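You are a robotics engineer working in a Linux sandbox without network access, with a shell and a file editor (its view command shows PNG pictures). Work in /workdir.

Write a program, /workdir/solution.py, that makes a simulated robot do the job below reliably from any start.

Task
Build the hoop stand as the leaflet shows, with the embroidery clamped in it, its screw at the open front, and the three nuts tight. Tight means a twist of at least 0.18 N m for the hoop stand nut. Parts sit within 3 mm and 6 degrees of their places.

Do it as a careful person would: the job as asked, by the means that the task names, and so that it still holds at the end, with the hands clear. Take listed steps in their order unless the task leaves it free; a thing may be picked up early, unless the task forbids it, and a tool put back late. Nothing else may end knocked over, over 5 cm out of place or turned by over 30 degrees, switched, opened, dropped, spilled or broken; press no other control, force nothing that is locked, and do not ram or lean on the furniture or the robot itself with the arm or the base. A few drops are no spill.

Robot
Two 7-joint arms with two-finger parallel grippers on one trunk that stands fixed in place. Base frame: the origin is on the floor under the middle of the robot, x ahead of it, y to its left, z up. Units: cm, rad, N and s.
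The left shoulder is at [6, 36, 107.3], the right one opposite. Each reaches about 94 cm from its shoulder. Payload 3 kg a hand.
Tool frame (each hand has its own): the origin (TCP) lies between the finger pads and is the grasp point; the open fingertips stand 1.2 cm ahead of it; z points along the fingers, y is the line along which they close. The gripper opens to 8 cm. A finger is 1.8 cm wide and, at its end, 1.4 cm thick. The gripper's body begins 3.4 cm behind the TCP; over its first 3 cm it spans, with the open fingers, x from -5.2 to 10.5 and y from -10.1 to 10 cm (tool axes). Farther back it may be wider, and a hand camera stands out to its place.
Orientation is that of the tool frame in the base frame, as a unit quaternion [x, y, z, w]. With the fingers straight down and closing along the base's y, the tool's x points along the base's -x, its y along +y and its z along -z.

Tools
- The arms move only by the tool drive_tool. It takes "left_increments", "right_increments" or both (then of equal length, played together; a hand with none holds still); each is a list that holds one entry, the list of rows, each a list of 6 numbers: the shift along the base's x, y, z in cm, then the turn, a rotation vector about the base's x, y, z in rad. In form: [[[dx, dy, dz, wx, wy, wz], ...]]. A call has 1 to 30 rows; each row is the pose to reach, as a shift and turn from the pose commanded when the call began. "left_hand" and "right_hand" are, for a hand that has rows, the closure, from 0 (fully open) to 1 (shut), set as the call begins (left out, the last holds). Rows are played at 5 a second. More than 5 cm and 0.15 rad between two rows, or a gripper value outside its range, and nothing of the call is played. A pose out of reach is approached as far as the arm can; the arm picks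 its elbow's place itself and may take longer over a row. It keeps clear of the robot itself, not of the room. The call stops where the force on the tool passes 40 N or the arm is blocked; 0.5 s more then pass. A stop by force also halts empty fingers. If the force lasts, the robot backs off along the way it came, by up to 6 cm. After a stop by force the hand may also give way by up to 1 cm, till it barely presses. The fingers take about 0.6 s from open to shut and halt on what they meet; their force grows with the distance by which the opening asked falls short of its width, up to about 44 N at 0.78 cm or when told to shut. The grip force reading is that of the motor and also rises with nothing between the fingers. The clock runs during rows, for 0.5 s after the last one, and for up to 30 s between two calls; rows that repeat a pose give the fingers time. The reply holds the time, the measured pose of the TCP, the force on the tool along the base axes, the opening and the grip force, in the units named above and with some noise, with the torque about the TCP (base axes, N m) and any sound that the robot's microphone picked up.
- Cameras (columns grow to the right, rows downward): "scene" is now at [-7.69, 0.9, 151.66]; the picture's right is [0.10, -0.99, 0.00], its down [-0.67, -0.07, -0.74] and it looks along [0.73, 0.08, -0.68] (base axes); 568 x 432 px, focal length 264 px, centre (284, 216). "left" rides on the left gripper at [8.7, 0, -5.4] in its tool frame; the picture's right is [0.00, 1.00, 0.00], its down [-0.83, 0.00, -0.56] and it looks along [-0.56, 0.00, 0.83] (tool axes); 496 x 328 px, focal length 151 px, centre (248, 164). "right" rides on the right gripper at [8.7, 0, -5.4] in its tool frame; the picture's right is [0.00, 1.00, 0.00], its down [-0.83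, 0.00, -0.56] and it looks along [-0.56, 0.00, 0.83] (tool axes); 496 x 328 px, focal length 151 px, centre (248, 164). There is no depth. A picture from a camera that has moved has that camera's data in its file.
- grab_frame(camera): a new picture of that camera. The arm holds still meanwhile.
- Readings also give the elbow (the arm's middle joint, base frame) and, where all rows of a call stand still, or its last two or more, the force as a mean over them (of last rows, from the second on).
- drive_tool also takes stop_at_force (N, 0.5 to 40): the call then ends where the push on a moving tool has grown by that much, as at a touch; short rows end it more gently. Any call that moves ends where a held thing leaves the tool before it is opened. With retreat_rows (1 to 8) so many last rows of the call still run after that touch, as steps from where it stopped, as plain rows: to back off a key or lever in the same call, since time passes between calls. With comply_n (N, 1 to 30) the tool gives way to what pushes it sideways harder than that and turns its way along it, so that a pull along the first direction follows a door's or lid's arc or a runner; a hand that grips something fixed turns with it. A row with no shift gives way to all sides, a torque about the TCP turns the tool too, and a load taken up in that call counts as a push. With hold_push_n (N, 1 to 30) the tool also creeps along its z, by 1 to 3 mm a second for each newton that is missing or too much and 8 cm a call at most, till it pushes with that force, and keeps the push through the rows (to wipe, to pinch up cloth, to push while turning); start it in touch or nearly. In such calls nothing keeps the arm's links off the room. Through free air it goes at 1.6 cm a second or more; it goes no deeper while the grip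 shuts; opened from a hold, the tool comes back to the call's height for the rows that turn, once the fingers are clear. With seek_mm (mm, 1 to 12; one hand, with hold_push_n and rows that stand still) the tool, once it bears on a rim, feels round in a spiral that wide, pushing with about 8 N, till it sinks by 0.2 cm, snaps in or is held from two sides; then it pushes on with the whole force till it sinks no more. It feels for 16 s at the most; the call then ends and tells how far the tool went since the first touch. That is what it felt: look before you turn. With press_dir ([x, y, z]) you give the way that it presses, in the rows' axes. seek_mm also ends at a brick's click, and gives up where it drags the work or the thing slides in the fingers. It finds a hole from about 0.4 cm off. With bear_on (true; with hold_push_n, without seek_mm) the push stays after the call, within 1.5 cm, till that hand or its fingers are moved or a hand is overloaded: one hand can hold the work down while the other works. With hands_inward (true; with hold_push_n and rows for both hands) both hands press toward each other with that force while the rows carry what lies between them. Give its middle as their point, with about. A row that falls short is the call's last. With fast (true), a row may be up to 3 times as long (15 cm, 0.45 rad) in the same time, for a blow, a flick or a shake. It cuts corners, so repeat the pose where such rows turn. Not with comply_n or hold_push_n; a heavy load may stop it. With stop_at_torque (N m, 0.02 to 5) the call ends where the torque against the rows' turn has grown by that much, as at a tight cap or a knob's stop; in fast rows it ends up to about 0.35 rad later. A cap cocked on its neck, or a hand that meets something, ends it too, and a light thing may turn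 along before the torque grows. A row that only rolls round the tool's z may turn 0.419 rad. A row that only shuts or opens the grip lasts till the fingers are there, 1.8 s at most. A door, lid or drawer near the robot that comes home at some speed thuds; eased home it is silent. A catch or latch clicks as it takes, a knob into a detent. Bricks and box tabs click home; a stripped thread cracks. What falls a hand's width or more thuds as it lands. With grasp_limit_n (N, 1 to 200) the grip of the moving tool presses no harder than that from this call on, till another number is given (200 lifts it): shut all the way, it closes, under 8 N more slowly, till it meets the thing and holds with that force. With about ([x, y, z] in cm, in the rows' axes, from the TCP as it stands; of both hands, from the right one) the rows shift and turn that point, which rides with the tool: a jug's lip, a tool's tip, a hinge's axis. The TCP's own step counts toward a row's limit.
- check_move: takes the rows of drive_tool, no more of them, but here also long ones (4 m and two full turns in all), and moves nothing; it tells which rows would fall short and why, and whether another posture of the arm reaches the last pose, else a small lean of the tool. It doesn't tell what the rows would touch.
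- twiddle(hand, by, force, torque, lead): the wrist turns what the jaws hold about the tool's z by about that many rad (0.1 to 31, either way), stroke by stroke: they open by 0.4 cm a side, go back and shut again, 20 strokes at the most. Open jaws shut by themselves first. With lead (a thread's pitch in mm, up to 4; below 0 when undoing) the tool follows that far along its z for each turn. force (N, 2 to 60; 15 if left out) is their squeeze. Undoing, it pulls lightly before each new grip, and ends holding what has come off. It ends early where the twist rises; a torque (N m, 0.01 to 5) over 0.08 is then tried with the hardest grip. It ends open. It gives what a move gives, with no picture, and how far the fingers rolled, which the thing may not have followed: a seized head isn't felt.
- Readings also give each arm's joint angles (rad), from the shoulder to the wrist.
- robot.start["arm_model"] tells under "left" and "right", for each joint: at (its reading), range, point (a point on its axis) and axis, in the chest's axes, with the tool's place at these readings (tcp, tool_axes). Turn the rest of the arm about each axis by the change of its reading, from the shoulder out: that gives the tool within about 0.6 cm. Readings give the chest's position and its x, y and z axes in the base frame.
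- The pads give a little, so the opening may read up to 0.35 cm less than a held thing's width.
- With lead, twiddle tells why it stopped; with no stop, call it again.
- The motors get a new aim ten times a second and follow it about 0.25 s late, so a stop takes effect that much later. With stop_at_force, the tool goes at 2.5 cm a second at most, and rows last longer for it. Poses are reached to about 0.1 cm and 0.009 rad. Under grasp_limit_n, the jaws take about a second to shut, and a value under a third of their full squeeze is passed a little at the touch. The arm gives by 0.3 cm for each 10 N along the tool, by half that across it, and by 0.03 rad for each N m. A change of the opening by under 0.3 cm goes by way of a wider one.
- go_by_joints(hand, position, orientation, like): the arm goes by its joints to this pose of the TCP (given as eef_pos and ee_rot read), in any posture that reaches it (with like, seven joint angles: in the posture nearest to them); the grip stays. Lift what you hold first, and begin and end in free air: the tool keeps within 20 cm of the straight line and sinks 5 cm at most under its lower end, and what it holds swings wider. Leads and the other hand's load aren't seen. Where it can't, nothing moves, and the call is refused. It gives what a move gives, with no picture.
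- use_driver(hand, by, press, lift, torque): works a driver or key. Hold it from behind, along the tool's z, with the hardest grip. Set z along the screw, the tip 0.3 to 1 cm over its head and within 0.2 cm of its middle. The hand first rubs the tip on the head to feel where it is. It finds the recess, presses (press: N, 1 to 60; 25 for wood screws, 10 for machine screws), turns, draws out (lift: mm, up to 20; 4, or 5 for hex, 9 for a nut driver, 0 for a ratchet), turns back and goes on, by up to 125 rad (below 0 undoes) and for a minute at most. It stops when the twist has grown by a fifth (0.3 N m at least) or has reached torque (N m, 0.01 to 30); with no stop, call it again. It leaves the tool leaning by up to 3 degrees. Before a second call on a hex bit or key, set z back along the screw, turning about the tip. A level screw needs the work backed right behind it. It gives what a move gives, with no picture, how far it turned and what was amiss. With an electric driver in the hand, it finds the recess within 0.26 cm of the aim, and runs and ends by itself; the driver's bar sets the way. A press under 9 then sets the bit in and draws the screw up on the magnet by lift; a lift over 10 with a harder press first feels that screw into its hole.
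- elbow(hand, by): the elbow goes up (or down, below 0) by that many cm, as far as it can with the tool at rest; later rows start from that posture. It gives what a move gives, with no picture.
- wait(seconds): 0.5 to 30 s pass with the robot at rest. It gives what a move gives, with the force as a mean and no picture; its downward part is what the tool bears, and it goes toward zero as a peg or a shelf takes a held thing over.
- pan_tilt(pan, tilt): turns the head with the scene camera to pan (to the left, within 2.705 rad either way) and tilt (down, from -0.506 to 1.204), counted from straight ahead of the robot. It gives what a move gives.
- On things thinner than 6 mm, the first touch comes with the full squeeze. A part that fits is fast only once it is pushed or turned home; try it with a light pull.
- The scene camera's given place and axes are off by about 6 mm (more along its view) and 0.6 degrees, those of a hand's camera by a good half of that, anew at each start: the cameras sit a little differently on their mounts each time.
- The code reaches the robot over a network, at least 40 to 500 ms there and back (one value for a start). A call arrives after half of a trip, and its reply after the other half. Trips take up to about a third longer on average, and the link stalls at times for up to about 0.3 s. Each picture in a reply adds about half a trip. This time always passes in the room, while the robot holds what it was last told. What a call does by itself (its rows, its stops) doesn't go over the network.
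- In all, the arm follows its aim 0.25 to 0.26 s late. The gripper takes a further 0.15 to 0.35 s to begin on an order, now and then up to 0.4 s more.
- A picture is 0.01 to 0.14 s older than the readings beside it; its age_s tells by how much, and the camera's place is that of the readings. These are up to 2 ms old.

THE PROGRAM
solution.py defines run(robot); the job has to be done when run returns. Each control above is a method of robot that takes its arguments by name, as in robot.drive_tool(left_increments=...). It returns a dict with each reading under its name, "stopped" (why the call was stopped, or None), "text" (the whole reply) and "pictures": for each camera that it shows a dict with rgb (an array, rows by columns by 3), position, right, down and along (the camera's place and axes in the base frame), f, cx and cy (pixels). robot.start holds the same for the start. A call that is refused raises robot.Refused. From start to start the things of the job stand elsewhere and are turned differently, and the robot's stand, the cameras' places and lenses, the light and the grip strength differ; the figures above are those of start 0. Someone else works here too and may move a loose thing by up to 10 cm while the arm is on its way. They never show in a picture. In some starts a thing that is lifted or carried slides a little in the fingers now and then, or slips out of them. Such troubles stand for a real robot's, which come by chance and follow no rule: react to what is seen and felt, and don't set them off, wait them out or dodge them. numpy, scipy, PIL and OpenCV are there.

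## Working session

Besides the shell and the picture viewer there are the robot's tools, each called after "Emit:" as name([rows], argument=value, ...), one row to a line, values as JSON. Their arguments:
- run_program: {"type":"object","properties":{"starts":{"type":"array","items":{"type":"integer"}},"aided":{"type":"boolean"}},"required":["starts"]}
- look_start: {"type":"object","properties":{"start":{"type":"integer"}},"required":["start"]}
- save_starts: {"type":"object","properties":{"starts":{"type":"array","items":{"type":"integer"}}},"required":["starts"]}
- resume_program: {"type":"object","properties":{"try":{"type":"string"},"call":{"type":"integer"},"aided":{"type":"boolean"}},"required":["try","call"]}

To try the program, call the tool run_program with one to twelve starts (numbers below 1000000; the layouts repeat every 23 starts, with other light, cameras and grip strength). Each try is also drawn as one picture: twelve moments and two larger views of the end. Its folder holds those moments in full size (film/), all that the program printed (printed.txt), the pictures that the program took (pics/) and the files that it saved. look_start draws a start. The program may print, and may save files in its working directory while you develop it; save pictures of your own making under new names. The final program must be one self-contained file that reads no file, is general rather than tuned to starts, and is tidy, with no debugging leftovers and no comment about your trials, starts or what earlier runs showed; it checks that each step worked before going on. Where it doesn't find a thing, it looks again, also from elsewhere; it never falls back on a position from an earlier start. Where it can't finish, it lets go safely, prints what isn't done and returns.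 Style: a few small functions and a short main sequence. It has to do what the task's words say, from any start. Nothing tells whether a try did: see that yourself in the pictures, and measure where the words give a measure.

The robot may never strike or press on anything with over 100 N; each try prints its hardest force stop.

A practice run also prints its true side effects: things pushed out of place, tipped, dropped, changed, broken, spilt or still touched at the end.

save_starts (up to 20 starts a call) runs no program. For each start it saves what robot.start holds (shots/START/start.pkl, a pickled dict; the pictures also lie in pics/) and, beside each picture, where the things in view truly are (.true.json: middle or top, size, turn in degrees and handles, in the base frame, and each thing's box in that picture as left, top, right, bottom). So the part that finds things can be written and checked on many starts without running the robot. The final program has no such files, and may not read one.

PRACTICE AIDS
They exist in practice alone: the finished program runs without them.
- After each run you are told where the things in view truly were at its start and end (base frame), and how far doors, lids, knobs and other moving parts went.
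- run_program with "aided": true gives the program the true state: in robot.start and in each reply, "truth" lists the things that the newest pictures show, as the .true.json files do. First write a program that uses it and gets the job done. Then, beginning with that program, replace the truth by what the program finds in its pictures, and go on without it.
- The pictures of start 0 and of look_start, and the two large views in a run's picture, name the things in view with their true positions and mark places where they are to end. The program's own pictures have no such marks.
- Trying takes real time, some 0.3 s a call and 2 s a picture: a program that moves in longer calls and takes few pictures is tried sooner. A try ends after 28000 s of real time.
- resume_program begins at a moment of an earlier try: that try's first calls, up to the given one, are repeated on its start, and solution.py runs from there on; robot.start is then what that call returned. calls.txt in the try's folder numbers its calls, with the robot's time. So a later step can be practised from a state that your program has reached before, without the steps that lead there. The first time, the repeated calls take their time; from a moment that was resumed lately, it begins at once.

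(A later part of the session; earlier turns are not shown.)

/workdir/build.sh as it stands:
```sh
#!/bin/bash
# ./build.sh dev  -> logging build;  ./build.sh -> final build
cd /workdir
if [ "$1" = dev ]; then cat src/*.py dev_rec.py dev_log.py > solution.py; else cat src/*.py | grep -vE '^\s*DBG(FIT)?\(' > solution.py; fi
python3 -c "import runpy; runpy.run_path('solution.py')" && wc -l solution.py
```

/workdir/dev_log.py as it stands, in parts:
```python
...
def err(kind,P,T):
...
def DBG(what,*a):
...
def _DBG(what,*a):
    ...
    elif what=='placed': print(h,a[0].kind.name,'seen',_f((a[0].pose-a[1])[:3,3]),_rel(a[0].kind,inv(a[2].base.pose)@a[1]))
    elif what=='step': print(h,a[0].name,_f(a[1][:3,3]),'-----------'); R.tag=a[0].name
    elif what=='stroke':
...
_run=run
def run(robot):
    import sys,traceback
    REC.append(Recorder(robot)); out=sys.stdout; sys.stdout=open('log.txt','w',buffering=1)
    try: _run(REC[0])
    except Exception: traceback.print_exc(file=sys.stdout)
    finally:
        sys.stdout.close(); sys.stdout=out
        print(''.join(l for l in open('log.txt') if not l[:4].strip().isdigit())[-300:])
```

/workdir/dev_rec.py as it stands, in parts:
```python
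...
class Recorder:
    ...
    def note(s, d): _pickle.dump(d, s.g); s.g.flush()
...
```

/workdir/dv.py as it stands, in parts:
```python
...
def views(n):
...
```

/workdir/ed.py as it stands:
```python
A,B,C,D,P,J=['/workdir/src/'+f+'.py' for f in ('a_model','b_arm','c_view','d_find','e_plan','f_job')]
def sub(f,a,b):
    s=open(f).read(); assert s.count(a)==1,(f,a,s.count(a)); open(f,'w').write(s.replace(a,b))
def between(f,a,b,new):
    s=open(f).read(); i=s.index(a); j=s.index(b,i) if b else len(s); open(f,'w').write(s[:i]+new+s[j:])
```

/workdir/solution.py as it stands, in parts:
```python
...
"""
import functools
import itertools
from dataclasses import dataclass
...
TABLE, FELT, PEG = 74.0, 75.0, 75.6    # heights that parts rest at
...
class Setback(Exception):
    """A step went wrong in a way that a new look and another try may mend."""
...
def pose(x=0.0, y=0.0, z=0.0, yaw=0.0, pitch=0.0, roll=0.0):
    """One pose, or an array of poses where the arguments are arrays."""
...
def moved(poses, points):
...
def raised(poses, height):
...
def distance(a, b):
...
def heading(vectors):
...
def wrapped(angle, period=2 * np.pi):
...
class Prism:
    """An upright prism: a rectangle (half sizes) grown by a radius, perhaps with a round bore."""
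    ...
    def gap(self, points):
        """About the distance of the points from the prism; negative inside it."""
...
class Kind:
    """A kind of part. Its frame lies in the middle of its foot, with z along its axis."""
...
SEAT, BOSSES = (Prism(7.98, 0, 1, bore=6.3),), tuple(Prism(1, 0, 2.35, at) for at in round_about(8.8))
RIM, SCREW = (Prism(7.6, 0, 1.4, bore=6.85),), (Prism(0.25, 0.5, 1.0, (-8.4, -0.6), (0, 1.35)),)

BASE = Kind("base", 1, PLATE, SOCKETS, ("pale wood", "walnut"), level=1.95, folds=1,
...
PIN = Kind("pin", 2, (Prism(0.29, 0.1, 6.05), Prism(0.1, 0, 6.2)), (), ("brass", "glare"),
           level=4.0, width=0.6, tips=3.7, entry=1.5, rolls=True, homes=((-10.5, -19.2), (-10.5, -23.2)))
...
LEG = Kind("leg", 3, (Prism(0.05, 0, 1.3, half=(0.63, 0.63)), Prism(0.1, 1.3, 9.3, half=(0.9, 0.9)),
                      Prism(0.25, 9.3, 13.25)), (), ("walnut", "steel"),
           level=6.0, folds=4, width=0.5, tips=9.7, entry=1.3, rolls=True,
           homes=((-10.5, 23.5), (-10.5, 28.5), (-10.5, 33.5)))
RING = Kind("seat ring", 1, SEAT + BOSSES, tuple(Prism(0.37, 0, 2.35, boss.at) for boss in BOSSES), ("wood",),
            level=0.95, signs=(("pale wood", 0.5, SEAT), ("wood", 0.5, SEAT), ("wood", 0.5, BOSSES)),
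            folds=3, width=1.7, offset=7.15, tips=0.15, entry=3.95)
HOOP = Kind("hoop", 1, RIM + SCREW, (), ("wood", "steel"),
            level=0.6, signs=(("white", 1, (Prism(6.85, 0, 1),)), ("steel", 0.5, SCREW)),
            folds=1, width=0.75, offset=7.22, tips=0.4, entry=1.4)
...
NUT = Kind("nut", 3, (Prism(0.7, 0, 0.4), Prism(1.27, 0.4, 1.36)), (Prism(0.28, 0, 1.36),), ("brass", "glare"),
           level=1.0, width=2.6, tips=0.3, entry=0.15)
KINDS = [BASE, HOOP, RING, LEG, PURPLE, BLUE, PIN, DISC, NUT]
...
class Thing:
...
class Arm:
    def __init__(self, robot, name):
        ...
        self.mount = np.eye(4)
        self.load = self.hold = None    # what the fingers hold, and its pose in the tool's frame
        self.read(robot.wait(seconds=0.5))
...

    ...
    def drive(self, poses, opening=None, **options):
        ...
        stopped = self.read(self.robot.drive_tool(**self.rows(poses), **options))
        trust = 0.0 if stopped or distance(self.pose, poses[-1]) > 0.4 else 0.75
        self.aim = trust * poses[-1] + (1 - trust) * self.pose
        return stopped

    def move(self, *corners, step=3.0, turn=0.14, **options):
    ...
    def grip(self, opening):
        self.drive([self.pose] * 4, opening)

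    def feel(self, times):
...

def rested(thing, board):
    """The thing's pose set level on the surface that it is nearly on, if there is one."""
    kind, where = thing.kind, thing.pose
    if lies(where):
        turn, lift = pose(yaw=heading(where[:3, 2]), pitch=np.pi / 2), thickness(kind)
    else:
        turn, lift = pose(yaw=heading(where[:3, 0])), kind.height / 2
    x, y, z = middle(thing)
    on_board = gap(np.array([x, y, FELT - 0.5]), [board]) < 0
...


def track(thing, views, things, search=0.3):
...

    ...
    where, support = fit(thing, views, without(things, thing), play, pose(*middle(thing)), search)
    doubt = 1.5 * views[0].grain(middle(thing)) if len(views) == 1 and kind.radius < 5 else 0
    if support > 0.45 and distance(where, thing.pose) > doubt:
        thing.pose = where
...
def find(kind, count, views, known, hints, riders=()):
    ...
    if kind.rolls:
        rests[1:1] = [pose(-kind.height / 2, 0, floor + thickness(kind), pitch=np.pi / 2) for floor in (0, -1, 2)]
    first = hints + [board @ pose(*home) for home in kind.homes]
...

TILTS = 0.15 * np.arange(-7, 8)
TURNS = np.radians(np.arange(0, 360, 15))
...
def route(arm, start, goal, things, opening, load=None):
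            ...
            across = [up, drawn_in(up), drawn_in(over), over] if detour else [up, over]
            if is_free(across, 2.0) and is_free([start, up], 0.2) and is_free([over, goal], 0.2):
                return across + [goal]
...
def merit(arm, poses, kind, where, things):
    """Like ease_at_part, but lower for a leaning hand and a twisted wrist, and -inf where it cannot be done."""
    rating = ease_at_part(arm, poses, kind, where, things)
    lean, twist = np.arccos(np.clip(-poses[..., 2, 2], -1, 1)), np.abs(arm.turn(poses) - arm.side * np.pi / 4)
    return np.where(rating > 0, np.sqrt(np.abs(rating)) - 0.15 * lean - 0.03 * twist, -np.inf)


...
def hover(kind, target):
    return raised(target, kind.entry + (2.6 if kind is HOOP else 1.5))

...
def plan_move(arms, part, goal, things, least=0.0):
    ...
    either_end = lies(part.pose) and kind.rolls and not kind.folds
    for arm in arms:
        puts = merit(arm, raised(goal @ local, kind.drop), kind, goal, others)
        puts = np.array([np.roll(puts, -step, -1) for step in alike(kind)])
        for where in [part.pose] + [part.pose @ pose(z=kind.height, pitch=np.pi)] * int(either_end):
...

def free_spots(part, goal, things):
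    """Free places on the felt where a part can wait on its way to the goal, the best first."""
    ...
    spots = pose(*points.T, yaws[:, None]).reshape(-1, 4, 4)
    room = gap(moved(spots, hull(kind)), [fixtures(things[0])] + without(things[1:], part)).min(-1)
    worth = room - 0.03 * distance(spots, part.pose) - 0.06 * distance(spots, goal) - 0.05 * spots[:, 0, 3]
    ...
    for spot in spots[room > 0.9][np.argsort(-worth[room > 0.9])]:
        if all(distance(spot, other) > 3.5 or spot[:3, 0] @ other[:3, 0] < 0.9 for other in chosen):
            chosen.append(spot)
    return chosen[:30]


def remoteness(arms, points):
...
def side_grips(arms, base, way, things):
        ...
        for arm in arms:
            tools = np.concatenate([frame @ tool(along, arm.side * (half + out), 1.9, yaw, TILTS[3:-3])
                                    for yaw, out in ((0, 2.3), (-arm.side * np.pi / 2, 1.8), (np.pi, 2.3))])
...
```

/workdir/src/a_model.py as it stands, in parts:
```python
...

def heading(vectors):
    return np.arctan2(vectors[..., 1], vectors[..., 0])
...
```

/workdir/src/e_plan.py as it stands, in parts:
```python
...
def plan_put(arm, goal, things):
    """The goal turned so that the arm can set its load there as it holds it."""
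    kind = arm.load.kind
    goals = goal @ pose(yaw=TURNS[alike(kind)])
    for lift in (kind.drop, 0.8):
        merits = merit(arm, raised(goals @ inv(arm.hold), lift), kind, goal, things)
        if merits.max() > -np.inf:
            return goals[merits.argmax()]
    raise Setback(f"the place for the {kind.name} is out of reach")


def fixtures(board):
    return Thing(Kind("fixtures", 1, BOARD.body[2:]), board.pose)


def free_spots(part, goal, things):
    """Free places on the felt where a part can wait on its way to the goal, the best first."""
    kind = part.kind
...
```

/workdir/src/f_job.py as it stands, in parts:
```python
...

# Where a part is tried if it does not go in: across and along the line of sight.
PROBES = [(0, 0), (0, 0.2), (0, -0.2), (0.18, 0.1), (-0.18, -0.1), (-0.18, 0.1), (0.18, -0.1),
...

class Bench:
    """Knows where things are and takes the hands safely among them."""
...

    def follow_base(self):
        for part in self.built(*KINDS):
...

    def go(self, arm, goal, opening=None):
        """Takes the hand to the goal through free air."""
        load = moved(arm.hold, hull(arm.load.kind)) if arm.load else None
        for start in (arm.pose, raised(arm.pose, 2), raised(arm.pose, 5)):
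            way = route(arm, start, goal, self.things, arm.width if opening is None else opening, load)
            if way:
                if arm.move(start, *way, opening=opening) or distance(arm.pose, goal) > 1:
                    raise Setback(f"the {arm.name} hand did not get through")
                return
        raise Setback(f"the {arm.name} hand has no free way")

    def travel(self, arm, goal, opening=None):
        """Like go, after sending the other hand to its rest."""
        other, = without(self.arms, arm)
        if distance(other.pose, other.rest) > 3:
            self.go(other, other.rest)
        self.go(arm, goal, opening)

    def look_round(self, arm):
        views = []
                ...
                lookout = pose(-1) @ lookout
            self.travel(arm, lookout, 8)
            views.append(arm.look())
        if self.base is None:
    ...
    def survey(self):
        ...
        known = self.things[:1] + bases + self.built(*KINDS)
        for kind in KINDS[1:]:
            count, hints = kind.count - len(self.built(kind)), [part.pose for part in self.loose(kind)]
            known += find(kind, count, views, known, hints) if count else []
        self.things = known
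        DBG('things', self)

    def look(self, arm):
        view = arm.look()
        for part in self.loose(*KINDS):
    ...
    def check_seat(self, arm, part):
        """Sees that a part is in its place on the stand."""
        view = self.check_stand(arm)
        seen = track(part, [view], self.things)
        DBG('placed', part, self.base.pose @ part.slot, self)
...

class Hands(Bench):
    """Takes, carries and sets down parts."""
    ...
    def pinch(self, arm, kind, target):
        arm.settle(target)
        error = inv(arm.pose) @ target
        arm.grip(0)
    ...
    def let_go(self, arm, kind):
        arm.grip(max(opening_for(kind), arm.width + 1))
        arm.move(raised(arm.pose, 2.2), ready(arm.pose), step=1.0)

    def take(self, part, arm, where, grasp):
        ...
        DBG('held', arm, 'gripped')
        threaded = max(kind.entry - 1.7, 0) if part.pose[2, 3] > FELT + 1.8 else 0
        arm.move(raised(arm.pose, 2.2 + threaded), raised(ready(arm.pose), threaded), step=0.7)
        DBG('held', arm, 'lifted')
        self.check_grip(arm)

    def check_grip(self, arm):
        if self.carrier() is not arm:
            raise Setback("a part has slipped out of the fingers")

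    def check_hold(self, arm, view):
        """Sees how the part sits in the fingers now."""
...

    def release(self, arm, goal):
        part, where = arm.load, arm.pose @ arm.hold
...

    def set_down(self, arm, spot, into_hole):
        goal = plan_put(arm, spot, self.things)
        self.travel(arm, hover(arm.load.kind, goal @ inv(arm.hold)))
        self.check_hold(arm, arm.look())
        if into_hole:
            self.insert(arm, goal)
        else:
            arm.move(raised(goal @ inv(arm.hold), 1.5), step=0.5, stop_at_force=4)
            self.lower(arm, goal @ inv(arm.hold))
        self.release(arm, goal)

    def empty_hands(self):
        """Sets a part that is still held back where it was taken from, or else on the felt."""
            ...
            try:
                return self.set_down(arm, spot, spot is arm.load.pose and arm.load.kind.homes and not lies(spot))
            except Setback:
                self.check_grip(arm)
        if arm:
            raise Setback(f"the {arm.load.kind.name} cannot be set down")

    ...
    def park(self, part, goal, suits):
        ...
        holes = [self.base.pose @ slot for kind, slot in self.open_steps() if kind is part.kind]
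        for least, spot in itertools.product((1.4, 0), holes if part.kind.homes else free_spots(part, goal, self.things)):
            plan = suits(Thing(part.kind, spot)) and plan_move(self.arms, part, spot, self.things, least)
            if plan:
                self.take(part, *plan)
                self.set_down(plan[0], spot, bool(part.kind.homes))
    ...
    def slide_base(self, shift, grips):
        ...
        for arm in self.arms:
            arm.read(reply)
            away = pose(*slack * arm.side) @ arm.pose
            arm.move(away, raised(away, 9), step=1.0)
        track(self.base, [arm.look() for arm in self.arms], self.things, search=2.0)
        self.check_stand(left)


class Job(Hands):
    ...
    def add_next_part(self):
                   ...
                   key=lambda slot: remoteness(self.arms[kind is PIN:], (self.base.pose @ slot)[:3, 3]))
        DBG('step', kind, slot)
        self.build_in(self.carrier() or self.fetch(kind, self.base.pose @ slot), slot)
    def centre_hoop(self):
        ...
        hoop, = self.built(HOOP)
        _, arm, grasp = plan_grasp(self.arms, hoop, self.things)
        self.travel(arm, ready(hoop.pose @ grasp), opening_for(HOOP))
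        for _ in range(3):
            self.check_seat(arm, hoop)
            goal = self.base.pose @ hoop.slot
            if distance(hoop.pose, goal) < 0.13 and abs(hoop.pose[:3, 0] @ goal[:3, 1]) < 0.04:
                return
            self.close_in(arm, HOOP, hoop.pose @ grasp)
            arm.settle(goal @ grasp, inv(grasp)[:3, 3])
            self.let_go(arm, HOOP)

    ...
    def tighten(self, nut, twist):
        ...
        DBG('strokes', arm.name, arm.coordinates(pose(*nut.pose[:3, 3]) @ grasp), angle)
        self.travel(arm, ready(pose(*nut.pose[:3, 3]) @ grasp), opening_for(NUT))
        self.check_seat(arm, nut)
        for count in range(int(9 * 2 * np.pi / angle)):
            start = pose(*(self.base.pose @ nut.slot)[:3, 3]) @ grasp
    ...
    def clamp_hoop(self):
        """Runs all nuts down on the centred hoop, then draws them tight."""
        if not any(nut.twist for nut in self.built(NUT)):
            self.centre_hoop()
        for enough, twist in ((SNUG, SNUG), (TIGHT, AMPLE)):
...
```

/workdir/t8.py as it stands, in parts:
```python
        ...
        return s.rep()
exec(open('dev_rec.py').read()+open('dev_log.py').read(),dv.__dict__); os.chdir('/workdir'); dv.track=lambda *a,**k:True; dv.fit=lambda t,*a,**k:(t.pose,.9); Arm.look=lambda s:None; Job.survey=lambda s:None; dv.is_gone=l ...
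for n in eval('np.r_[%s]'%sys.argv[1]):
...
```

```bash
cd /workdir && ./lg.sh 22 23 140 480 | grep -vE " (over|down) " | cut -c1-130 | head -40; grep -E "(guess|track) pin" runs/022_start23/log.txt | awk '$1>300 && $1<460' | cut -c1-120 | head -30
```

```text
 248  479s p38 things 17 bo
 248  479s p38 step pin [6.70 9.00 .50] -----------
 248  479s p38 plan left [65.11 -20.50 80.11 -.52 -.30 0] [83.74 11.85 80.63 -.25 -.30 0] 1.90
 253  505s p39 track pin [65.10 -20.56 75.00] moved .06 sup .81 err(0 .04 0 y0 t0)
 260  518s p39 held gripped pin w .57 err(.01 -.03 .01 y0 t0) elbow [ 33. 17. 113.] settle 5 10 5 3
 262  522s p40 held lifted pin w .57 err(.04 .02 -.05 y0 t0) elbow [ 32. 19. 118.] settle 
 264  527s p41 track base [77.05 2.85 75.02] moved .10 sup .96 err(-.15 .05 .02 y0 t0)
 264  527s p41 hold pin sup .83 -> .86 shift [0 -.02 -.04] rot [.06 1.45 -.02] old err(.04 .02 -.01 y0 t0) new err(-.02 .02 .03 y0
Looking again: the pin does not go into its place
 347  651s p42 hold pin sup .83 -> .86 shift [0 -.01 -.04] rot [.05 1.35 -.02] old err(.03 .01 -.05 y0 t0) new err(-.03 .03 -.01 y
 434  779s p43 hold pin sup .78 -> .78 shift [.01 -.01 -.04] rot [.05 1.64 -.02] old err(.05 0 .01 y0 t-1) new err(-.02 .02 .05 y0
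 469  867s p57 things 17 bo
 469  867s p57 step pin [6.70 9.00 .50] -----------
 469  867s p57 plan left [60.59 -2.44 80.11 -.52 -.30 0] [83.69 11.85 80.63 -.25 -.30 0] 1.91
 474  892s p58 track pin [60.76 -2.57 75.00] moved .22 sup .83 err(.06 -.07 0 y0 t0)
```

```bash
cd /workdir && ./lg.sh 22 23 474 700 | grep -vE " (over|down|held|hold|track) " | cut -c1-130 | head -14; grep -E "guess pin" runs/022_start23/log.txt | awk '$1>200 && $1<620' | cut -c1-110 | awk '{c[$1]++; if(c[$1]<6)print}'
```

```text
 495  931s p61 placed pin seen [0 0 0] TRUE-rel(.06 -.02 0 y-0 t-0)
 495  931s p61 step pin [6.70 -9.00 .50] -----------
 495  931s p61 plan right [83.78 -6.15 80.69 .27 -.45 0] [83.78 -6.15 80.69 .27 -.45 0] 1.86
 495  931s p61 plan right [83.78 -6.15 80.69 .27 -.45 0] [83.78 -6.15 80.69 .27 -.45 0] 1.86
 495  931s p61 plan right [83.78 -6.15 80.69 .27 -.45 0] [83.78 -6.15 80.69 .27 -.45 0] 1.86
 495  931s p61 plan right [83.78 -6.15 80.69 .27 -.45 0] [83.78 -6.15 80.69 .27 -.45 0] 1.86
 495  931s p61 plan right [83.78 -6.15 80.69 .27 -.45 0] [83.78 -6.15 80.69 .27 -.45 0] 1.86
 495  931s p61 plan right [83.78 -6.15 80.69 .27 -.45 0] [83.78 -6.15 80.69 .27 -.45 0] 1.86
 495  931s p61 plan right [83.78 -6.15 80.69 .27 -.45 0] [83.78 -6.15 80.69 .27 -.45 0] 1.86
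 495  931s p61 plan right [83.78 -6.15 80.69 .27 -.45 0] [83.78 -6.15 80.69 .27 -.45 0] 1.86
Looking again: no pin is in sight and within reach
 525 1009s p75 things 17 bo
 525 1009s p75 step pin [6.70 -9.00 .50] -----------
 525 1009s p75 plan right [83.87 -6.18 80.68 .27 -.45 0] [83.87 -6.18 80.68 .27 -.45 0] 1.86
 248   479s p38 guess pin [65.11 -20.50 75.00] moved 0.00 sup 0.84  err(0.01 0.10 0.00 y0 t0)
 248   479s p38 guess pin [65.11 -20.50 75.00] moved 0.00 sup 0.84  err(0.01 0.10 0.00 y0 t0)
 248   479s p38 guess pin [64.67 -15.96 75.00] moved 0.00 sup 0.26  err(-0.93 -1.76 2.80 y0 t-90)
 248   479s p38 guess pin [65.19 -16.67 75.00] moved 0.00 sup 0.17  err(-0.41 -2.47 2.80 y0 t-90)
 248   479s p38 guess pin [65.11 -20.50 75.00] moved 0.00 sup 0.84  err(0.01 0.10 0.00 y0 t0)
 469   867s p57 guess pin [62.46 -14.65 75.29] moved 0.00 sup 0.63 lying err(-0.09 0.10 -0.01 y0 t0)
 469   867s p57 guess pin [60.59 -2.46 75.00] moved 0.00 sup 0.57  err(-0.11 0.04 0.00 y0 t0)
 525  1009s p75 guess pin [62.50 -14.66 75.29] moved 0.00 sup 0.59 lying err(-0.05 0.10 -0.01 y0 t0)
```

```bash
cd /workdir && export OMP_NUM_THREADS=1 && python3 - <<'E'
from ed import *
# ---- model
sub(A,"import functools\n","import contextlib\nimport functools\n")
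sub(A,"""RIM, SCREW = (Prism(7.6, 0, 1.4, bore=6.85),), (Prism(0.25, 0.5, 1.0, (-8.4, -0.6), (0, 1.35)),)
""","""RIM, CLOTH = Prism(7.6, 0, 1.4, bore=6.85), Prism(6.85, 0, 0.1)
SCREW = Prism(0.25, 0.5, 1.0, (-8.4, -0.6), (0, 1.35))
""")
sub(A,'HOOP = Kind("hoop", 1, RIM + SCREW,','HOOP = Kind("hoop", 1, (RIM, CLOTH, SCREW),')
sub(A,'("steel", 0.5, SCREW)','("steel", 0.5, (SCREW,))')
# ---- arm
sub(B,"""        self.load = self.hold = None""","""        self.shunned = []               # poses that the arm did not get to
        self.load = self.hold = None""")
sub(B,"""        trust = 0.0 if stopped or distance(self.pose, poses[-1]) > 0.4 else 0.75
        self.aim = trust * poses[-1] + (1 - trust) * self.pose
        return stopped
""","""        told = poses[-1]
        if stopped:     # the aim stays on the line of the rows, as far along as the tool got
            way, short = (told - self.aim)[:3, 3], (told - self.pose)[:3, 3]
            told = pose(*short - way * (way @ short) / (way @ way + 1e-6)) @ self.pose
        self.aim = 0.6 * told + 0.4 * self.pose if np.abs(told - self.pose).max() < 0.4 else self.pose
        return stopped
""")
sub(B,"""        self.drive([self.pose] * 4, opening)
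""","""        self.drive([self.aim] * 4, opening)

    def raise_elbow(self):
        \"\"\"Brings the elbow back up if it has swung out to the side.\"\"\"
        wrist, elbow = self.posture(self.pose)[1][1] - self.shoulder, self.elbow - self.shoulder
        if abs(np.cross(wrist, elbow)[2]) > 6 * norm(wrist[:2]):
            with contextlib.suppress(self.robot.Refused):
                self.read(self.robot.elbow(hand=self.name, by=15))
            DBG('elbow', self.name, (elbow + self.shoulder).round(), self.elbow.round())
""")
# ---- find
sub(D,"""    doubt = 1.5 * views[0].grain(middle(thing)) if len(views) == 1 and kind.radius < 5 else 0
""","""    doubt = 0.45 if len(views) == 1 and kind.radius < 5 else 0
""")
# ---- plan
sub(P,"TILTS = 0.15 * np.arange(-7, 8)","TILTS = 0.15 * np.arange(-10, 11)")
sub(P,"TILTS[3:-3]","TILTS[6:-6]")
sub(P,"is_free(across, 2.0)","is_free(across, 2.0 if load is None else 2.4)")
sub(P,"""    if lies(where):
        return raised(where @ grasp, max(0.6, 1.6 - thickness(kind)))
    on_peg = abs(where[2, 3] - PEG) < 0.1
    return raised(where @ grasp, 0 if on_peg else max(0.2 - kind.tips, 0))
""","""    hand = where @ grasp
    if lies(where):
        return raised(hand, np.maximum(0.6, np.abs(hand[..., 2, :3]) @ (0.9, 0, 1.2) + 0.05 - thickness(kind)))
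    on_peg = abs(where[2, 3] - PEG) < 0.1
    return raised(hand, 0 if on_peg else max(0.2 - kind.tips, 0))
""")
sub(P,"""    rating = ease_at_part(arm, poses, kind, where, things)
    lean,""","""    rating = ease_at_part(arm, poses, kind, where, things)
    for shunned in arm.shunned:
        rating[(distance(poses, shunned) < 9) & (np.abs(poses - shunned)[..., :3, :3].max((-1, -2)) < 0.3)] = 0
    lean,""")
sub(P,"""    return raised(target, kind.entry + (2.6 if kind is HOOP else 1.5))""","""    return raised(target, kind.entry + 2.6)""")
sub(P,"""        puts = merit(arm, raised(goal @ local, kind.drop), kind, goal, others)
""","""        puts = merit(arm, ends, kind, goal, others)
""")
sub(P,"""    for arm in arms:
        puts =""","""    ends = grasp_at(kind, goal, local) if lies(goal) else raised(goal @ local, kind.drop)
    for arm in arms:
        puts =""")
between(P,"def free_spots(","    room = gap(moved(spots",'''def free_spots(part, goal, things, lying=False):
    """Free places on the felt where a part can wait on its way to the goal, the best first."""
    kind = part.kind
    size = kind.height / 2 if lying else kind.radius
    points = level_grid(things[0].pose, (15 - size, 37.5 - size), 1.0).reshape(-1, 3)
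    yaws = heading(goal[:3, 0]) + np.radians([0, 60, -60, 105, -105, 180] if kind.offset or lying else [0])
    spots = pose(*points.T, yaws[:, None]).reshape(-1, 4, 4) @ (on_side(kind) if lying else pose())
''')
sub(P,"""distance(spot, other) > 3.5 or spot[:3, 0] @ other[:3, 0] < 0.9""","""distance(spot, other) > 3.5 or spot[:3, 1] @ other[:3, 1] < 0.9""")
sub(P,"""            chosen.append(spot)
    return chosen[:30]""","""            chosen.append(spot)
            if len(chosen) == 30:
                break
    return chosen""")
sub(D,'''def rested(thing''','''def on_side(kind):
    """The pose of a part that lies on its side, with its middle over the origin."""
    return pose(-kind.height / 2, 0, thickness(kind), pitch=np.pi / 2)


def rested(thing''')
sub(D,"[pose(-kind.height / 2, 0, floor + thickness(kind), pitch=np.pi / 2) for floor in (0, -1, 2)]","[raised(on_side(kind), floor) for floor in (0, -1, 2)]")
# ---- job
between(J,"# Where a part is tried","class Bench",'''# Where a part is tried till it goes in: evenly spread, ever farther out.
PROBES = [pose(yaw=2.4 * k) @ pose(0.08 * np.sqrt(k), yaw=-2.4 * k) for k in (0, 2, 3, 4, 0, *range(5, 36))]


''')
between(J,"    def go(self","    def travel(",'''    def go(self, arm, goal, opening=None):
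        """Takes the hand to the goal through free air."""
        load = moved(arm.hold, hull(arm.load.kind)) if arm.load else None
        for start in (arm.aim, raised(arm.aim, 2), raised(arm.aim, 5)):
            way = route(arm, start, goal, self.things, arm.width if opening is None else opening, load)
            if way:
                stopped = arm.move(start, *way, opening=opening)
                self.check_grip(arm)
                arm.raise_elbow()
                if not stopped and distance(arm.pose, goal) < 1:
                    return
                break
        arm.shunned.append(goal)
        raise Setback(f"the {arm.name} hand did not get through")

''')
sub(J,'''    def follow_base(self):''','''    def check_grip(self, arm):
        if arm.load and self.carrier() is not arm:
            raise Setback("a part has slipped out of the fingers")

    def follow_base(self):''')
between(J,"    def check_grip(self, arm):\n        if self.carrier() is not","    def release(",'''    def check_hold(self, arm):
        """Sees how a long or wide part sits in the fingers now. Of a small one they hide too much."""
        view, held = self.look(arm), Thing(arm.load.kind, arm.pose @ arm.hold)
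        _, unmoved = fit(held, [view], self.things, (0.03, 0.03, 0.03, 0.002, 0.002, 0.002), arm.pose, 0.1)
        if held.kind.offset:
            play, needed = (0.1, 0.05, 0.1, 0.05, 0.05, 0.02), max(unmoved - 0.05, 0.3)
        else:
            play, needed = (0.02, 0.02, 0.02, 0.003, 0.1, 0.003), max(unmoved + 0.25, 0.5)
        for search in (1.0, 0.4):
            held.pose, support = fit(held, [view], self.things, play, arm.pose, search)
        DBG('hold', arm, held.pose, unmoved, support)
        if support > needed and held.kind in (PIN, LEG, RING, HOOP):
            arm.hold = inv(arm.pose) @ held.pose

    def lower(self, arm, target, height=-0.6, force=6):
        """Lowers the hand to this height over the target or till it touches. Tells the height that it got to."""
        arm.move(raised(target, height), step=0.15, stop_at_force=force)
        self.check_grip(arm)
        DBG('down', arm, target @ arm.hold, self)
        return arm.pose[2, 3] - target[2, 3]

    def nut_bites(self, arm, target):
        """Presses a nut onto its stud and tries by a light pull whether the thread has taken it."""
        weight = arm.feel(3)[0]
        self.lower(arm, target)
        pressed = arm.aim
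        arm.move(raised(pressed, 0.35), step=0.1)
        pull = arm.feel(3)[0] - weight
        arm.move(pressed, step=0.1)
        return pull > 0.45

    def slides_in(self, arm, target):
        """Lowers the load into its place as far as it goes. Tells whether it has gone in."""
        kind, axis = arm.load.kind, arm.hold[:3, 2]
        if kind.offset:     # a wide part that is held up on one side tips in the fingers
            height = self.lower(arm, target, kind.entry - 0.9)
            self.check_hold(arm)
            if height > kind.entry - 0.6 or norm(arm.hold[:3, 2] - axis) > 0.035:
                return False
        height, last = kind.entry, np.inf
        while kind.drop + 0.3 < height < last - 0.2:
            height, last = self.lower(arm, target, kind.drop or -0.6), height
        return height < kind.entry - 0.6

    def insert(self, arm, goal):
        """Feels for the hole round the goal and slides the load in."""
        kind, over = arm.load.kind, arm.aim
        for count, probe in enumerate(PROBES):
            target = probe @ goal @ inv(arm.hold)
            arm.move(over, hover(kind, target) if count < 3 else raised(target, kind.entry + 0.5), step=0.5)
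            over = arm.aim
            DBG('over', arm, goal, self)
            if (self.nut_bites if kind is NUT else self.slides_in)(arm, target):
                return
            early = arm.pose[2, 3] - target[2, 3] - kind.entry
            if early > 0.3 and not kind.offset:     # the part has slid down in the fingers
                arm.hold = arm.hold @ pose(z=-early)
        arm.move(hover(kind, target), step=0.5)
        raise Setback(f"the {kind.name} does not go into its place")

''')
between(J,"    def look(self, arm):\n        view = arm.look()","class Hands",'''    def adopt(self, kind, slot):
        """Counts a loose part as built in if it sits in this place."""
        goal = self.base.pose @ slot
        for part in self.loose(kind):
            turn = heading(part.pose[:3, 0]) - heading(goal[:3, 0])
            twisted = kind.folds and abs(wrapped(turn, 2 * np.pi / kind.folds)) > 0.08
            if distance(part.pose, goal) < 0.4 and part.pose[2, 2] > 0.995 and not twisted:
                part.slot = slot @ pose(yaw=turn * (kind.folds > 1))

    def look(self, arm):
        """A new view, in which nothing may be missing."""
        view = arm.look()
        for part in self.things[1:]:
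            if is_gone(part, view):
                raise Setback(f"the {part.kind.name} is not where it was")
        return view

    def sees_base(self, arm):
        things = self.things + ([Thing(arm.load.kind, arm.pose @ arm.hold)] if arm.load else [])
        seen = track(self.base, [self.look(arm)], things, search=0.6)
        self.follow_base()
        return seen

    def check_stand(self, arm, lookout):
        """Corrects the stand's pose from a view, from in front of it if the base is hidden from this lookout."""
        front = tool(self.base.pose[0, 3] - 15, self.base.pose[1, 3] + 6 * arm.side, 98)
        for where in [front] if self.built(HOOP) else [lookout, raised(front, 4)]:
            self.travel(arm, where)
            if self.sees_base(arm):
                return
        raise Setback("the stand is not where it was")

    def check_seat(self, arm, part):
        """Sees that a part is in its place on the stand."""
        seen = track(part, [arm.look()], self.things)
        DBG('placed', part, self.base.pose @ part.slot, self)
        if not seen or distance(part.pose, self.base.pose @ part.slot) > 0.7:
            part.slot = None
            raise Setback(f"the {part.kind.name} is not in its place")


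''')
sub(J,"""        for kind in KINDS[1:]:
            count, hints = kind.count - len(self.built(kind)), [part.pose for part in self.loose(kind)]
            known += find(kind, count, views, known, hints) if count else []
        self.things = known
""","""        due = [(kind, slot) for kind, slot in self.open_steps() if kind is self.open_steps()[0][0]]
        for kind in KINDS[1:]:
            count, hints = kind.count - len(self.built(kind)), [part.pose for part in self.loose(kind)]
            hints += [self.base.pose @ slot for same, slot in due if same is kind]
            known += find(kind, count, views, known, hints) if count else []
        self.things = known
        for step in due:
            self.adopt(*step)
""")
sub(J,"""            self.travel(arm, lookout, 8)
            views.append(arm.look())""","""            with contextlib.suppress(Setback):
                self.travel(arm, lookout, 8)
            views.append(arm.look())""")
sub(J,"""        arm.settle(target)
""","""        arm.move(target, step=0.15, stop_at_force=6)
""")
sub(J,"""        arm.move(raised(arm.pose, 2.2), ready(arm.pose), step=1.0)""","""        arm.move(raised(arm.aim, 2.2), ready(arm.aim), step=1.0)""")
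sub(J,"""        threaded = max(kind.entry - 1.7, 0) if part.pose[2, 3] > FELT + 1.8 else 0
        arm.move(raised(arm.pose, 2.2 + threaded), raised(ready(arm.pose), threaded), step=0.7)
""","""        threaded = kind.entry if kind.homes or part.pose[2, 3] > FELT + 1.8 else 0
        arm.move(raised(arm.aim, 2.2 + threaded), raised(ready(arm.aim), threaded), step=0.7)
""")
between(J,"    def set_down(","    def empty_hands",'''    def set_down(self, arm, spot, into_hole):
        goal = plan_put(arm, spot, self.things)
        self.travel(arm, hover(arm.load.kind, goal @ inv(arm.hold)))
        self.check_hold(arm)
        if into_hole and not lies(spot):
            self.insert(arm, goal)
        else:
            self.lower(arm, goal @ inv(arm.hold), force=3)
        self.release(arm, goal)

''')
sub(J,"spot is arm.load.pose and arm.load.kind.homes and not lies(spot))","spot is arm.load.pose and bool(arm.load.kind.homes))")
sub(J,"""            except Setback:
                self.check_grip(arm)
        if arm:""","""            except Setback:
                if not self.carrier():
                    return None
        if arm:""")
sub(J,"""        self.travel(arm, hover(arm.load.kind, goal @ inv(arm.hold)))
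        self.check_hold(arm, self.check_stand(arm))
""","""        self.check_stand(arm, hover(arm.load.kind, goal @ inv(arm.hold)))
        self.travel(arm, hover(arm.load.kind, self.base.pose @ slot @ inv(arm.hold)))
        self.check_hold(arm)
""")
sub(J,"""        for least, spot in itertools.product((1.4, 0), holes if part.kind.homes else free_spots(part, goal, self.things)):
            plan = suits(Thing(part.kind, spot)) and plan_move(self.arms, part, spot, self.things, least)
            if plan:
""","""        spots = holes if part.kind.homes else free_spots(part, goal, self.things)
        spots += free_spots(part, goal, self.things, lying=True) if lies(part.pose) else []
        for least, spot in itertools.product((1.4, 0), spots if plan_grasp(self.arms, part, self.things)[0] > -9 else []):
            plan = plan_move(self.arms, part, spot, self.things, least)
            if plan and suits(Thing(part.kind, spot)):
""")
sub(J,"""            self.check_stand(arm)
            if arm.move(raised(self.base.pose @ grip, 3)""","""            if not self.sees_base(arm):
                raise Setback("the base is not where it was")
            if arm.move(raised(self.base.pose @ grip, 3)""")
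sub(J,"""            arm.read(reply)
            away =""","""            arm.read(reply)
            arm.aim = arm.pose
            away =""")
sub(J,"""        track(self.base, [arm.look() for arm in self.arms], self.things, search=2.0)
        self.check_stand(left)
""","""        if not track(self.base, [arm.look() for arm in self.arms], self.things, search=2.0):
            raise Setback("the base did not come along")
        self.follow_base()
""")
sub(J,"DBG('step', kind, slot)","DBG('step', kind, slot, self)")
sub(J,"""        _, arm, grasp = plan_grasp(self.arms, hoop, self.things)
        self.travel(arm, ready(hoop.pose @ grasp), opening_for(HOOP))
        for _ in range(3):
            self.check_seat(arm, hoop)
""","""        _, arm, grasp = plan_grasp(self.arms, hoop, self.things)
        for _ in range(3):
            self.check_stand(arm, None)
            self.check_seat(arm, hoop)
""")
sub(J,"""            self.close_in(arm, HOOP, hoop.pose @ grasp)
            arm.settle(goal @ grasp, inv(grasp)[:3, 3])
""","""            self.travel(arm, ready(hoop.pose @ grasp), opening_for(HOOP))
            self.close_in(arm, HOOP, hoop.pose @ grasp)
            arm.move(goal @ grasp, step=0.1, stop_at_force=6)
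""")
sub(J,"""        self.travel(arm, ready(pose(*nut.pose[:3, 3]) @ grasp), opening_for(NUT))
        self.check_seat(arm, nut)
""","""        self.check_stand(arm, None)
        self.travel(arm, ready(pose(*nut.pose[:3, 3]) @ grasp), opening_for(NUT))
        self.look(arm)
""")
sub(J,"""        if not any(nut.twist for nut in self.built(NUT)):
""","""        DBG('step', HOOP, np.eye(4), self)
        if not any(nut.twist for nut in self.built(NUT)):
""")
between(J,"def run(robot)",None,'''def run(robot):
    job, stuck = Job(robot), []
    while len(stuck) < 20 and stuck.count(len(job.open_steps())) < 5:
        try:
            job.empty_hands()
            job.survey()
            while job.open_steps():
                job.add_next_part()
            job.clamp_hoop()
            break
        except (Setback, robot.Refused) as setback:
            print("Looking again:", setback)
            stuck.append(len(job.open_steps()))
    job.finish()
''')
sub('dev_log.py',"""'-----------'); R.tag=a[0].name""","""'-----------'); R.tag=a[0].name; R.note(dict(what='state',kind='',n=R.n,state=([(t.kind.name,t.pose,t.slot,t.twist) for t in a[2].things],[(m.mount,m.load and (m.load.kind.name,m.load.pose),m.hold) for m in a[2].arms])))""")
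E
cat > mkres.py <<'E'
# mkres.py run:start n  -> dev solution.py that resumes from the state noted at call n
import sys,os,pickle
from t10 import notes
st,=[d['state'] for d in notes(sys.argv[1]) if d['what']=='state' and d['n']==int(sys.argv[2])][-1:]
os.system('./build.sh dev')
open('solution.py','a').write('''
_st=_pickle.loads(%r); _survey=Job.survey
def _first(s):
    K={k.name:k for k in KINDS+[BOARD]}; Job.survey=_survey
    s.things=[Thing(K[t[0]],*t[1:]) for t in _st[0]]; s.base=s.things[1]
    for a,(m,l,h) in zip(s.arms,_st[1]): a.mount=m; a.load=l and Thing(K[l[0]],l[1]); a.hold=h
Job.survey=_first
'''%pickle.dumps(st))
E
python3 t10.py | grep hoop; time python3 t8.py 13 >/tmp/o.txt;  grep -E "LOGFAIL|Trace" /tmp/o.txt | sort | uniq -c; tail -1 /tmp/o.txt
```

```text
22:31 136 grip hoop [ 0.1  -0.12  0.02 -2.26  0.  ] -> [-0.09  0.14  0.01  0.54  0.15] 0.52
22:31 138 hold hoop [ 0.18 -0.17 -0.01 -2.41  0.11] -> [ 0.    0.11 -0.01  0.57  0.16] 0.53
22:31 154 grip hoop [ 0.17 -0.13  0.01 -2.39  0.21] -> [-0.01  0.13 -0.    0.49  0.35] 0.56
22:31 156 hold hoop [ 0.09 -0.19  0.05 -2.8  -0.73] -> [-0.07  0.06  0.05  0.24 -0.42] 0.63
22:44 78 grip hoop [-0.22 -0.08 -0.03  2.    0.18] -> [-0.09  0.01  0.08  1.11  0.6 ] 0.55
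22:44 79 hold hoop [-0.04  0.16 -0.    2.07 -0.67] -> [-0.1   0.18  0.06  2.59 -0.29] 0.59
   2     1s p-1 slide [128.32 127.98 127.98] [-6.5 -1.   0. ]Traceback (most recent call last):
  File "/workdir/t8.py", line 27, in <module>
    while j.open_steps(): j.add_next_part()
                          ~~~~~~~~~~~~~~~^^
  File "/workdir/src/f_job.py", line 380, in add_next_part
    self.draw_base_near(PIN_HOLES if kind in (PIN, PURPLE, BLUE) else MORTISES)
    ~~~~~~~~~~~~~~~~~~~^^^^^^^^^^^^^^^^^^^^^^^^^^^^^^^^^^^^^^^^^^^^^^^^^^^^^^^^
  File "/workdir/src/f_job.py", line 347, in draw_base_near
    return self.slide_base(shift, inv(self.base.pose) @ hands)
           ~~~~~~~~~~~~~~~^^^^^^^^^^^^^^^^^^^^^^^^^^^^^^^^^^^^
  File "/workdir/src/f_job.py", line 304, in slide_base
    self.go(arm, arm.rest, 0)
    ~~~~~~~^^^^^^^^^^^^^^^^^^
  File "/workdir/src/f_job.py", line 55, in go
    arm.raise_elbow()
    ~~~~~~~~~~~~~~~^^
  File "/workdir/src/b_arm.py", line 89, in raise_elbow
    self.read(self.robot.elbow(hand=self.name, by=15))
              ^^^^^^^^^^^^^^^^
  File "<string>", line 10, in __getattr__
AttributeError: 'MR' object has no attribute 'elbow'

real	0m1.663s
user	0m1.599s
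sys	0m0.052s
```

```bash
cd /workdir && export OMP_NUM_THREADS=1 && python3 - <<'E'
from ed import *
sub(B,"if np.abs(told - self.pose).max() < 0.4 else self.pose","if is_near(told, self.pose) else self.pose")
sub(A,'''def heading(''','''def is_near(a, b, shift=0.4, turn=0.04):
    return (distance(a, b) < shift) & (np.abs(a - b)[..., :3, :3].max((-1, -2)) < turn)


def heading(''')
sub(P,"rating[(distance(poses, shunned) < 9) & (np.abs(poses - shunned)[..., :3, :3].max((-1, -2)) < 0.3)] = 0","rating[is_near(poses, shunned, 9, 0.3)] = 0")
sub(J,"""        self.go(arm, goal, opening)

""","""        if opening or not is_near(arm.aim, goal):
            self.go(arm, goal, opening)

""")
between(J,"        kind, over = arm.load.kind, arm.aim","        arm.move(hover(kind, target), step=0.5)\n        raise",'''        kind = arm.load.kind
        for count, probe in enumerate(PROBES):
            target = probe @ goal @ inv(arm.hold)
            over = hover(kind, target) if count < 3 else raised(target, kind.entry + 0.5)
            arm.move(over, step=0.5)
            DBG('over', arm, goal, self)
            if (self.nut_bites if kind is NUT else self.slides_in)(arm, target):
                return
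            early = arm.pose[2, 3] - target[2, 3] - kind.entry
            arm.move(over, step=0.5)
            if kind.offset:
                self.check_hold(arm)
            elif early > 0.3:   # the part has slid down in the fingers
                arm.hold = arm.hold @ pose(z=-early)
''')
sub('t8.py',"    z0=0\n","    z0=0\n    def elbow(s,**k): return s.rep()\n")
E
cat > t12.py <<'E'
from t10 import *
rng=np.random.default_rng(0)
def search(th,v,H,oth):
    frame=H@pose(pitch=np.arctan2(-(inv(H)@th.pose)[0,2],-(inv(H)@th.pose)[2,2]))
    out=[]
    for s in (0,.6,1.2,1.8):
        t=Thing(th.kind,th.pose@pose(z=-s))
        for r in (.7,.3): t.pose,sup=fit(t,[v],oth,(.02,.02,.3,.003,.08,.003),frame,r)
        out.append((sup,t.pose))
    return out
for n,d,v,H,th,oth,T in holds(22,ST,sys.argv[1].split(',')):
    tilt=np.arctan2(d['hold'][0,2],-d['hold'][2,2]); o='%s %d %.2f'%(n,d['k'],tilt)
    for s,p in ((0,0),(rng.uniform(0,2),rng.uniform(-.1,.1))):
        t=Thing(th.kind,H@pose(pitch=p)@d['hold']@pose(z=s))
        _,s0=fit(t,[v],oth,(0.03, 0.03, 0.03, 0.002, 0.002, 0.002),H,.1)
        R=search(t,v,H,oth); sup,P=max(R,key=lambda r:r[0]); e=err(th.kind,P,T); e0=err(th.kind,t.pose,T)
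        o+=' | %.2f %.2f t%.0f s%.2f > %.2f %.2f t%.0f s%.2f'%(norm(e0[:2]),e0[2],e0[4],s0,norm(e[:2]),e[2],e[4],sup)
    print(o)
E
python3 t12.py leg; python3 t12.py pin | awk 'NR%2'
```

```text
22:23 99 -0.45 | 0.05 0.05 t0 s0.83 > 0.05 0.03 t0 s0.84 | 0.09 1.33 t3 s0.56 > 0.05 0.03 t0 s0.83
22:23 103 -0.30 | 0.03 -0.03 t0 s0.89 > 0.03 -0.01 t1 s0.90 | 0.40 0.08 t6 s0.70 > 0.02 -0.01 t1 s0.90
22:23 104 -0.30 | 0.05 -0.02 t0 s0.89 > 0.04 -0.00 t0 s0.91 | 0.29 1.62 t5 s0.58 > 0.09 0.03 t0 s0.91
22:23 121 -0.30 | 0.06 -0.06 t0 s0.87 > 0.08 -0.05 t0 s0.88 | 0.21 1.16 t3 s0.72 > 0.08 -0.05 t0 s0.88
22:23 122 -0.30 | 0.03 0.03 t-1 s0.87 > 0.08 0.07 t-1 s0.90 | 0.33 1.13 t4 s0.55 > 0.10 0.09 t-1 s0.91
22:23 139 -0.30 | 0.19 1.31 t-1 s0.58 > 0.10 -0.03 t0 s0.89 | 0.10 2.96 t5 s0.55 > 0.15 0.92 t-0 s0.68
22:23 143 -0.30 | 0.04 -0.01 t0 s0.85 > 0.03 0.00 t0 s0.85 | 0.24 1.71 t5 s0.57 > 0.04 -0.01 t0 s0.85
22:31 103 -0.74 | 0.08 0.01 t0 s0.79 > 0.04 0.02 t1 s0.85 | 0.12 1.48 t4 s0.44 > 0.04 0.02 t1 s0.85
22:31 107 -0.30 | 0.05 -0.03 t0 s0.83 > 0.06 -0.06 t1 s0.84 | 0.07 1.70 t0 s0.65 > 0.06 -0.06 t1 s0.84
22:31 108 -0.30 | 0.04 -0.05 t-1 s0.86 > 0.03 -0.06 t-1 s0.87 | 0.05 0.55 t-0 s0.67 > 0.03 -0.06 t-1 s0.87
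22:31 125 -0.30 | 0.05 0.00 t0 s0.84 > 0.08 -0.05 t1 s0.82 | 0.34 0.07 t4 s0.67 > 0.08 -0.05 t1 s0.82
22:31 129 -0.30 | 0.12 -0.01 t0 s0.87 > 0.06 -0.01 t1 s0.88 | 0.21 1.33 t2 s0.62 > 0.05 -0.02 t1 s0.89
22:35 73 -0.45 | 0.06 0.04 t0 s0.89 > 0.07 -0.00 t0 s0.88 | 0.13 1.28 t1 s0.63 > 0.07 -0.00 t0 s0.88
22:35 77 -0.29 | 0.07 0.04 t0 s0.90 > 0.06 0.05 t0 s0.90 | 0.17 2.04 t6 s0.51 > 0.02 0.18 t0 s0.85
22:35 81 -0.30 | 0.03 0.03 t-1 s0.89 > 0.07 0.05 t-0 s0.91 | 0.08 1.40 t0 s0.69 > 0.07 0.05 t-0 s0.91
22:44 45 -0.45 | 0.04 -0.02 t0 s0.83 > 0.04 -0.03 t0 s0.82 | 0.07 1.36 t2 s0.63 > 0.05 -0.03 t0 s0.82
22:44 49 -0.30 | 0.05 0.02 t0 s0.90 > 0.07 0.04 t0 s0.91 | 0.23 0.30 t3 s0.70 > 0.07 0.04 t0 s0.91
22:44 50 -0.30 | 0.05 -0.04 t-1 s0.90 > 0.01 -0.01 t-1 s0.89 | 0.14 1.02 t1 s0.63 > 0.01 -0.01 t-1 s0.89
22:44 67 -0.30 | 0.09 -0.04 t0 s0.87 > 0.03 0.02 t0 s0.86 | 0.34 0.94 t4 s0.60 > 0.08 0.06 t0 s0.89
22:44 71 -0.30 | 0.11 0.02 t0 s0.88 > 0.08 0.06 t0 s0.88 | 0.06 1.89 t2 s0.64 > 0.07 0.06 t0 s0.90
22:23 23 -0.30 | 0.08 1.12 t-1 s0.77 > 0.28 -0.11 t3 s0.87 | 0.06 2.40 t2 s0.52 > 0.19 0.19 t2 s0.87
22:23 41 -0.30 | 0.05 -0.01 t0 s0.83 > 0.13 0.21 t5 s0.86 | 0.03 1.62 t5 s0.46 > 0.12 0.21 t5 s0.86
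22:23 43 -0.30 | 0.05 0.01 t-1 s0.78 > 0.08 0.14 t3 s0.85 | 0.03 1.10 t4 s0.50 > 0.08 0.15 t3 s0.85
22:23 78 1.05 | 0.03 0.08 t-1 s0.00 > 0.03 0.08 t-1 s0.00 | 0.01 1.67 t4 s0.07 > 0.01 0.93 t0 s0.34
22:24 37 0.75 | 0.08 -0.03 t0 s0.00 > 0.08 -0.03 t0 s0.00 | 0.08 1.70 t1 s0.00 > 0.08 1.70 t1 s0.00
22:24 55 0.75 | 0.05 0.06 t0 s0.00 > 0.05 0.06 t0 s0.00 | 0.20 0.12 t4 s0.00 > 0.20 0.12 t4 s0.00
22:25 39 -0.30 | 0.06 0.04 t0 s0.87 > 0.07 -0.18 t3 s0.87 | 0.05 1.27 t1 s0.53 > 0.11 -0.26 t4 s0.86
22:30 30 -0.60 | 0.37 1.47 t-0 s0.75 > 0.48 -0.03 t0 s0.89 | 0.41 2.84 t0 s0.60 > 0.51 0.52 t1 s0.81
22:30 48 -0.60 | 0.17 -0.05 t-5 s0.73 > 0.23 -0.27 t-4 s0.87 | 0.09 0.22 t-3 s0.69 > 0.07 0.01 t1 s0.88
22:30 66 -0.60 | 0.02 0.01 t0 s0.84 > 0.10 -0.05 t1 s0.86 | 0.09 0.99 t4 s0.59 > 0.08 0.04 t1 s0.86
22:31 24 1.06 | 0.07 -0.03 t0 s0.00 > 0.07 -0.03 t0 s0.00 | 0.10 1.12 t2 s0.00 > 0.10 1.12 t2 s0.00
22:31 42 1.05 | 0.05 0.07 t0 s0.00 > 0.05 0.07 t0 s0.00 | 0.05 0.86 t4 s0.00 > 0.05 0.86 t4 s0.00
22:31 60 1.05 | 0.03 0.09 t0 s0.00 > 0.03 0.09 t0 s0.00 | 0.11 0.26 t4 s0.00 > 0.11 0.26 t4 s0.00
22:31 78 1.05 | 0.10 -0.06 t-1 s0.00 > 0.10 -0.06 t-1 s0.00 | 0.07 1.70 t4 s0.00 > 0.07 1.70 t4 s0.00
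22:35 18 -0.01 | 0.14 0.04 t0 s0.81 > 0.10 0.07 t2 s0.85 | 0.09 0.94 t4 s0.51 > 0.09 0.08 t2 s0.85
22:35 36 -0.01 | 0.14 -0.03 t0 s0.81 > 0.10 0.04 t1 s0.85 | 0.20 0.78 t3 s0.55 > 0.08 0.06 t1 s0.85
22:35 54 0.00 | 0.09 0.01 t0 s0.82 > 0.05 0.27 t3 s0.78 | 0.06 0.61 t2 s0.52 > 0.07 0.08 t1 s0.82
22:37 26 0.90 | 0.11 0.03 t0 s0.00 > 0.11 0.03 t0 s0.00 | 0.03 0.77 t5 s0.00 > 0.03 0.77 t5 s0.00
22:37 31 -0.45 | 0.28 0.02 t0 s0.70 > 0.35 -0.26 t2 s0.87 | 0.17 0.90 t5 s0.61 > 0.10 0.10 t5 s0.85
22:37 49 -0.46 | 0.07 0.02 t0 s0.83 > 0.10 0.09 t1 s0.85 | 0.15 1.26 t6 s0.58 > 0.17 0.17 t3 s0.85
22:37 67 -0.45 | 0.03 -0.03 t0 s0.82 > 0.08 0.12 t1 s0.82 | 0.03 1.49 t0 s0.43 > 0.05 0.07 t0 s0.83
22:37 85 -0.46 | 0.04 0.02 t0 s0.71 > 0.28 -0.48 t6 s0.81 | 0.09 0.85 t3 s0.50 > 0.18 0.15 t6 s0.81
22:37 103 -0.45 | 0.08 -0.04 t0 s0.82 > 0.13 -0.22 t4 s0.81 | 0.15 0.19 t2 s0.70 > 0.14 0.09 t2 s0.79
22:44 23 -0.30 | 0.05 0.03 t0 s0.86 > 0.12 -0.23 t4 s0.87 | 0.19 0.06 t4 s0.71 > 0.13 0.19 t2 s0.86
```

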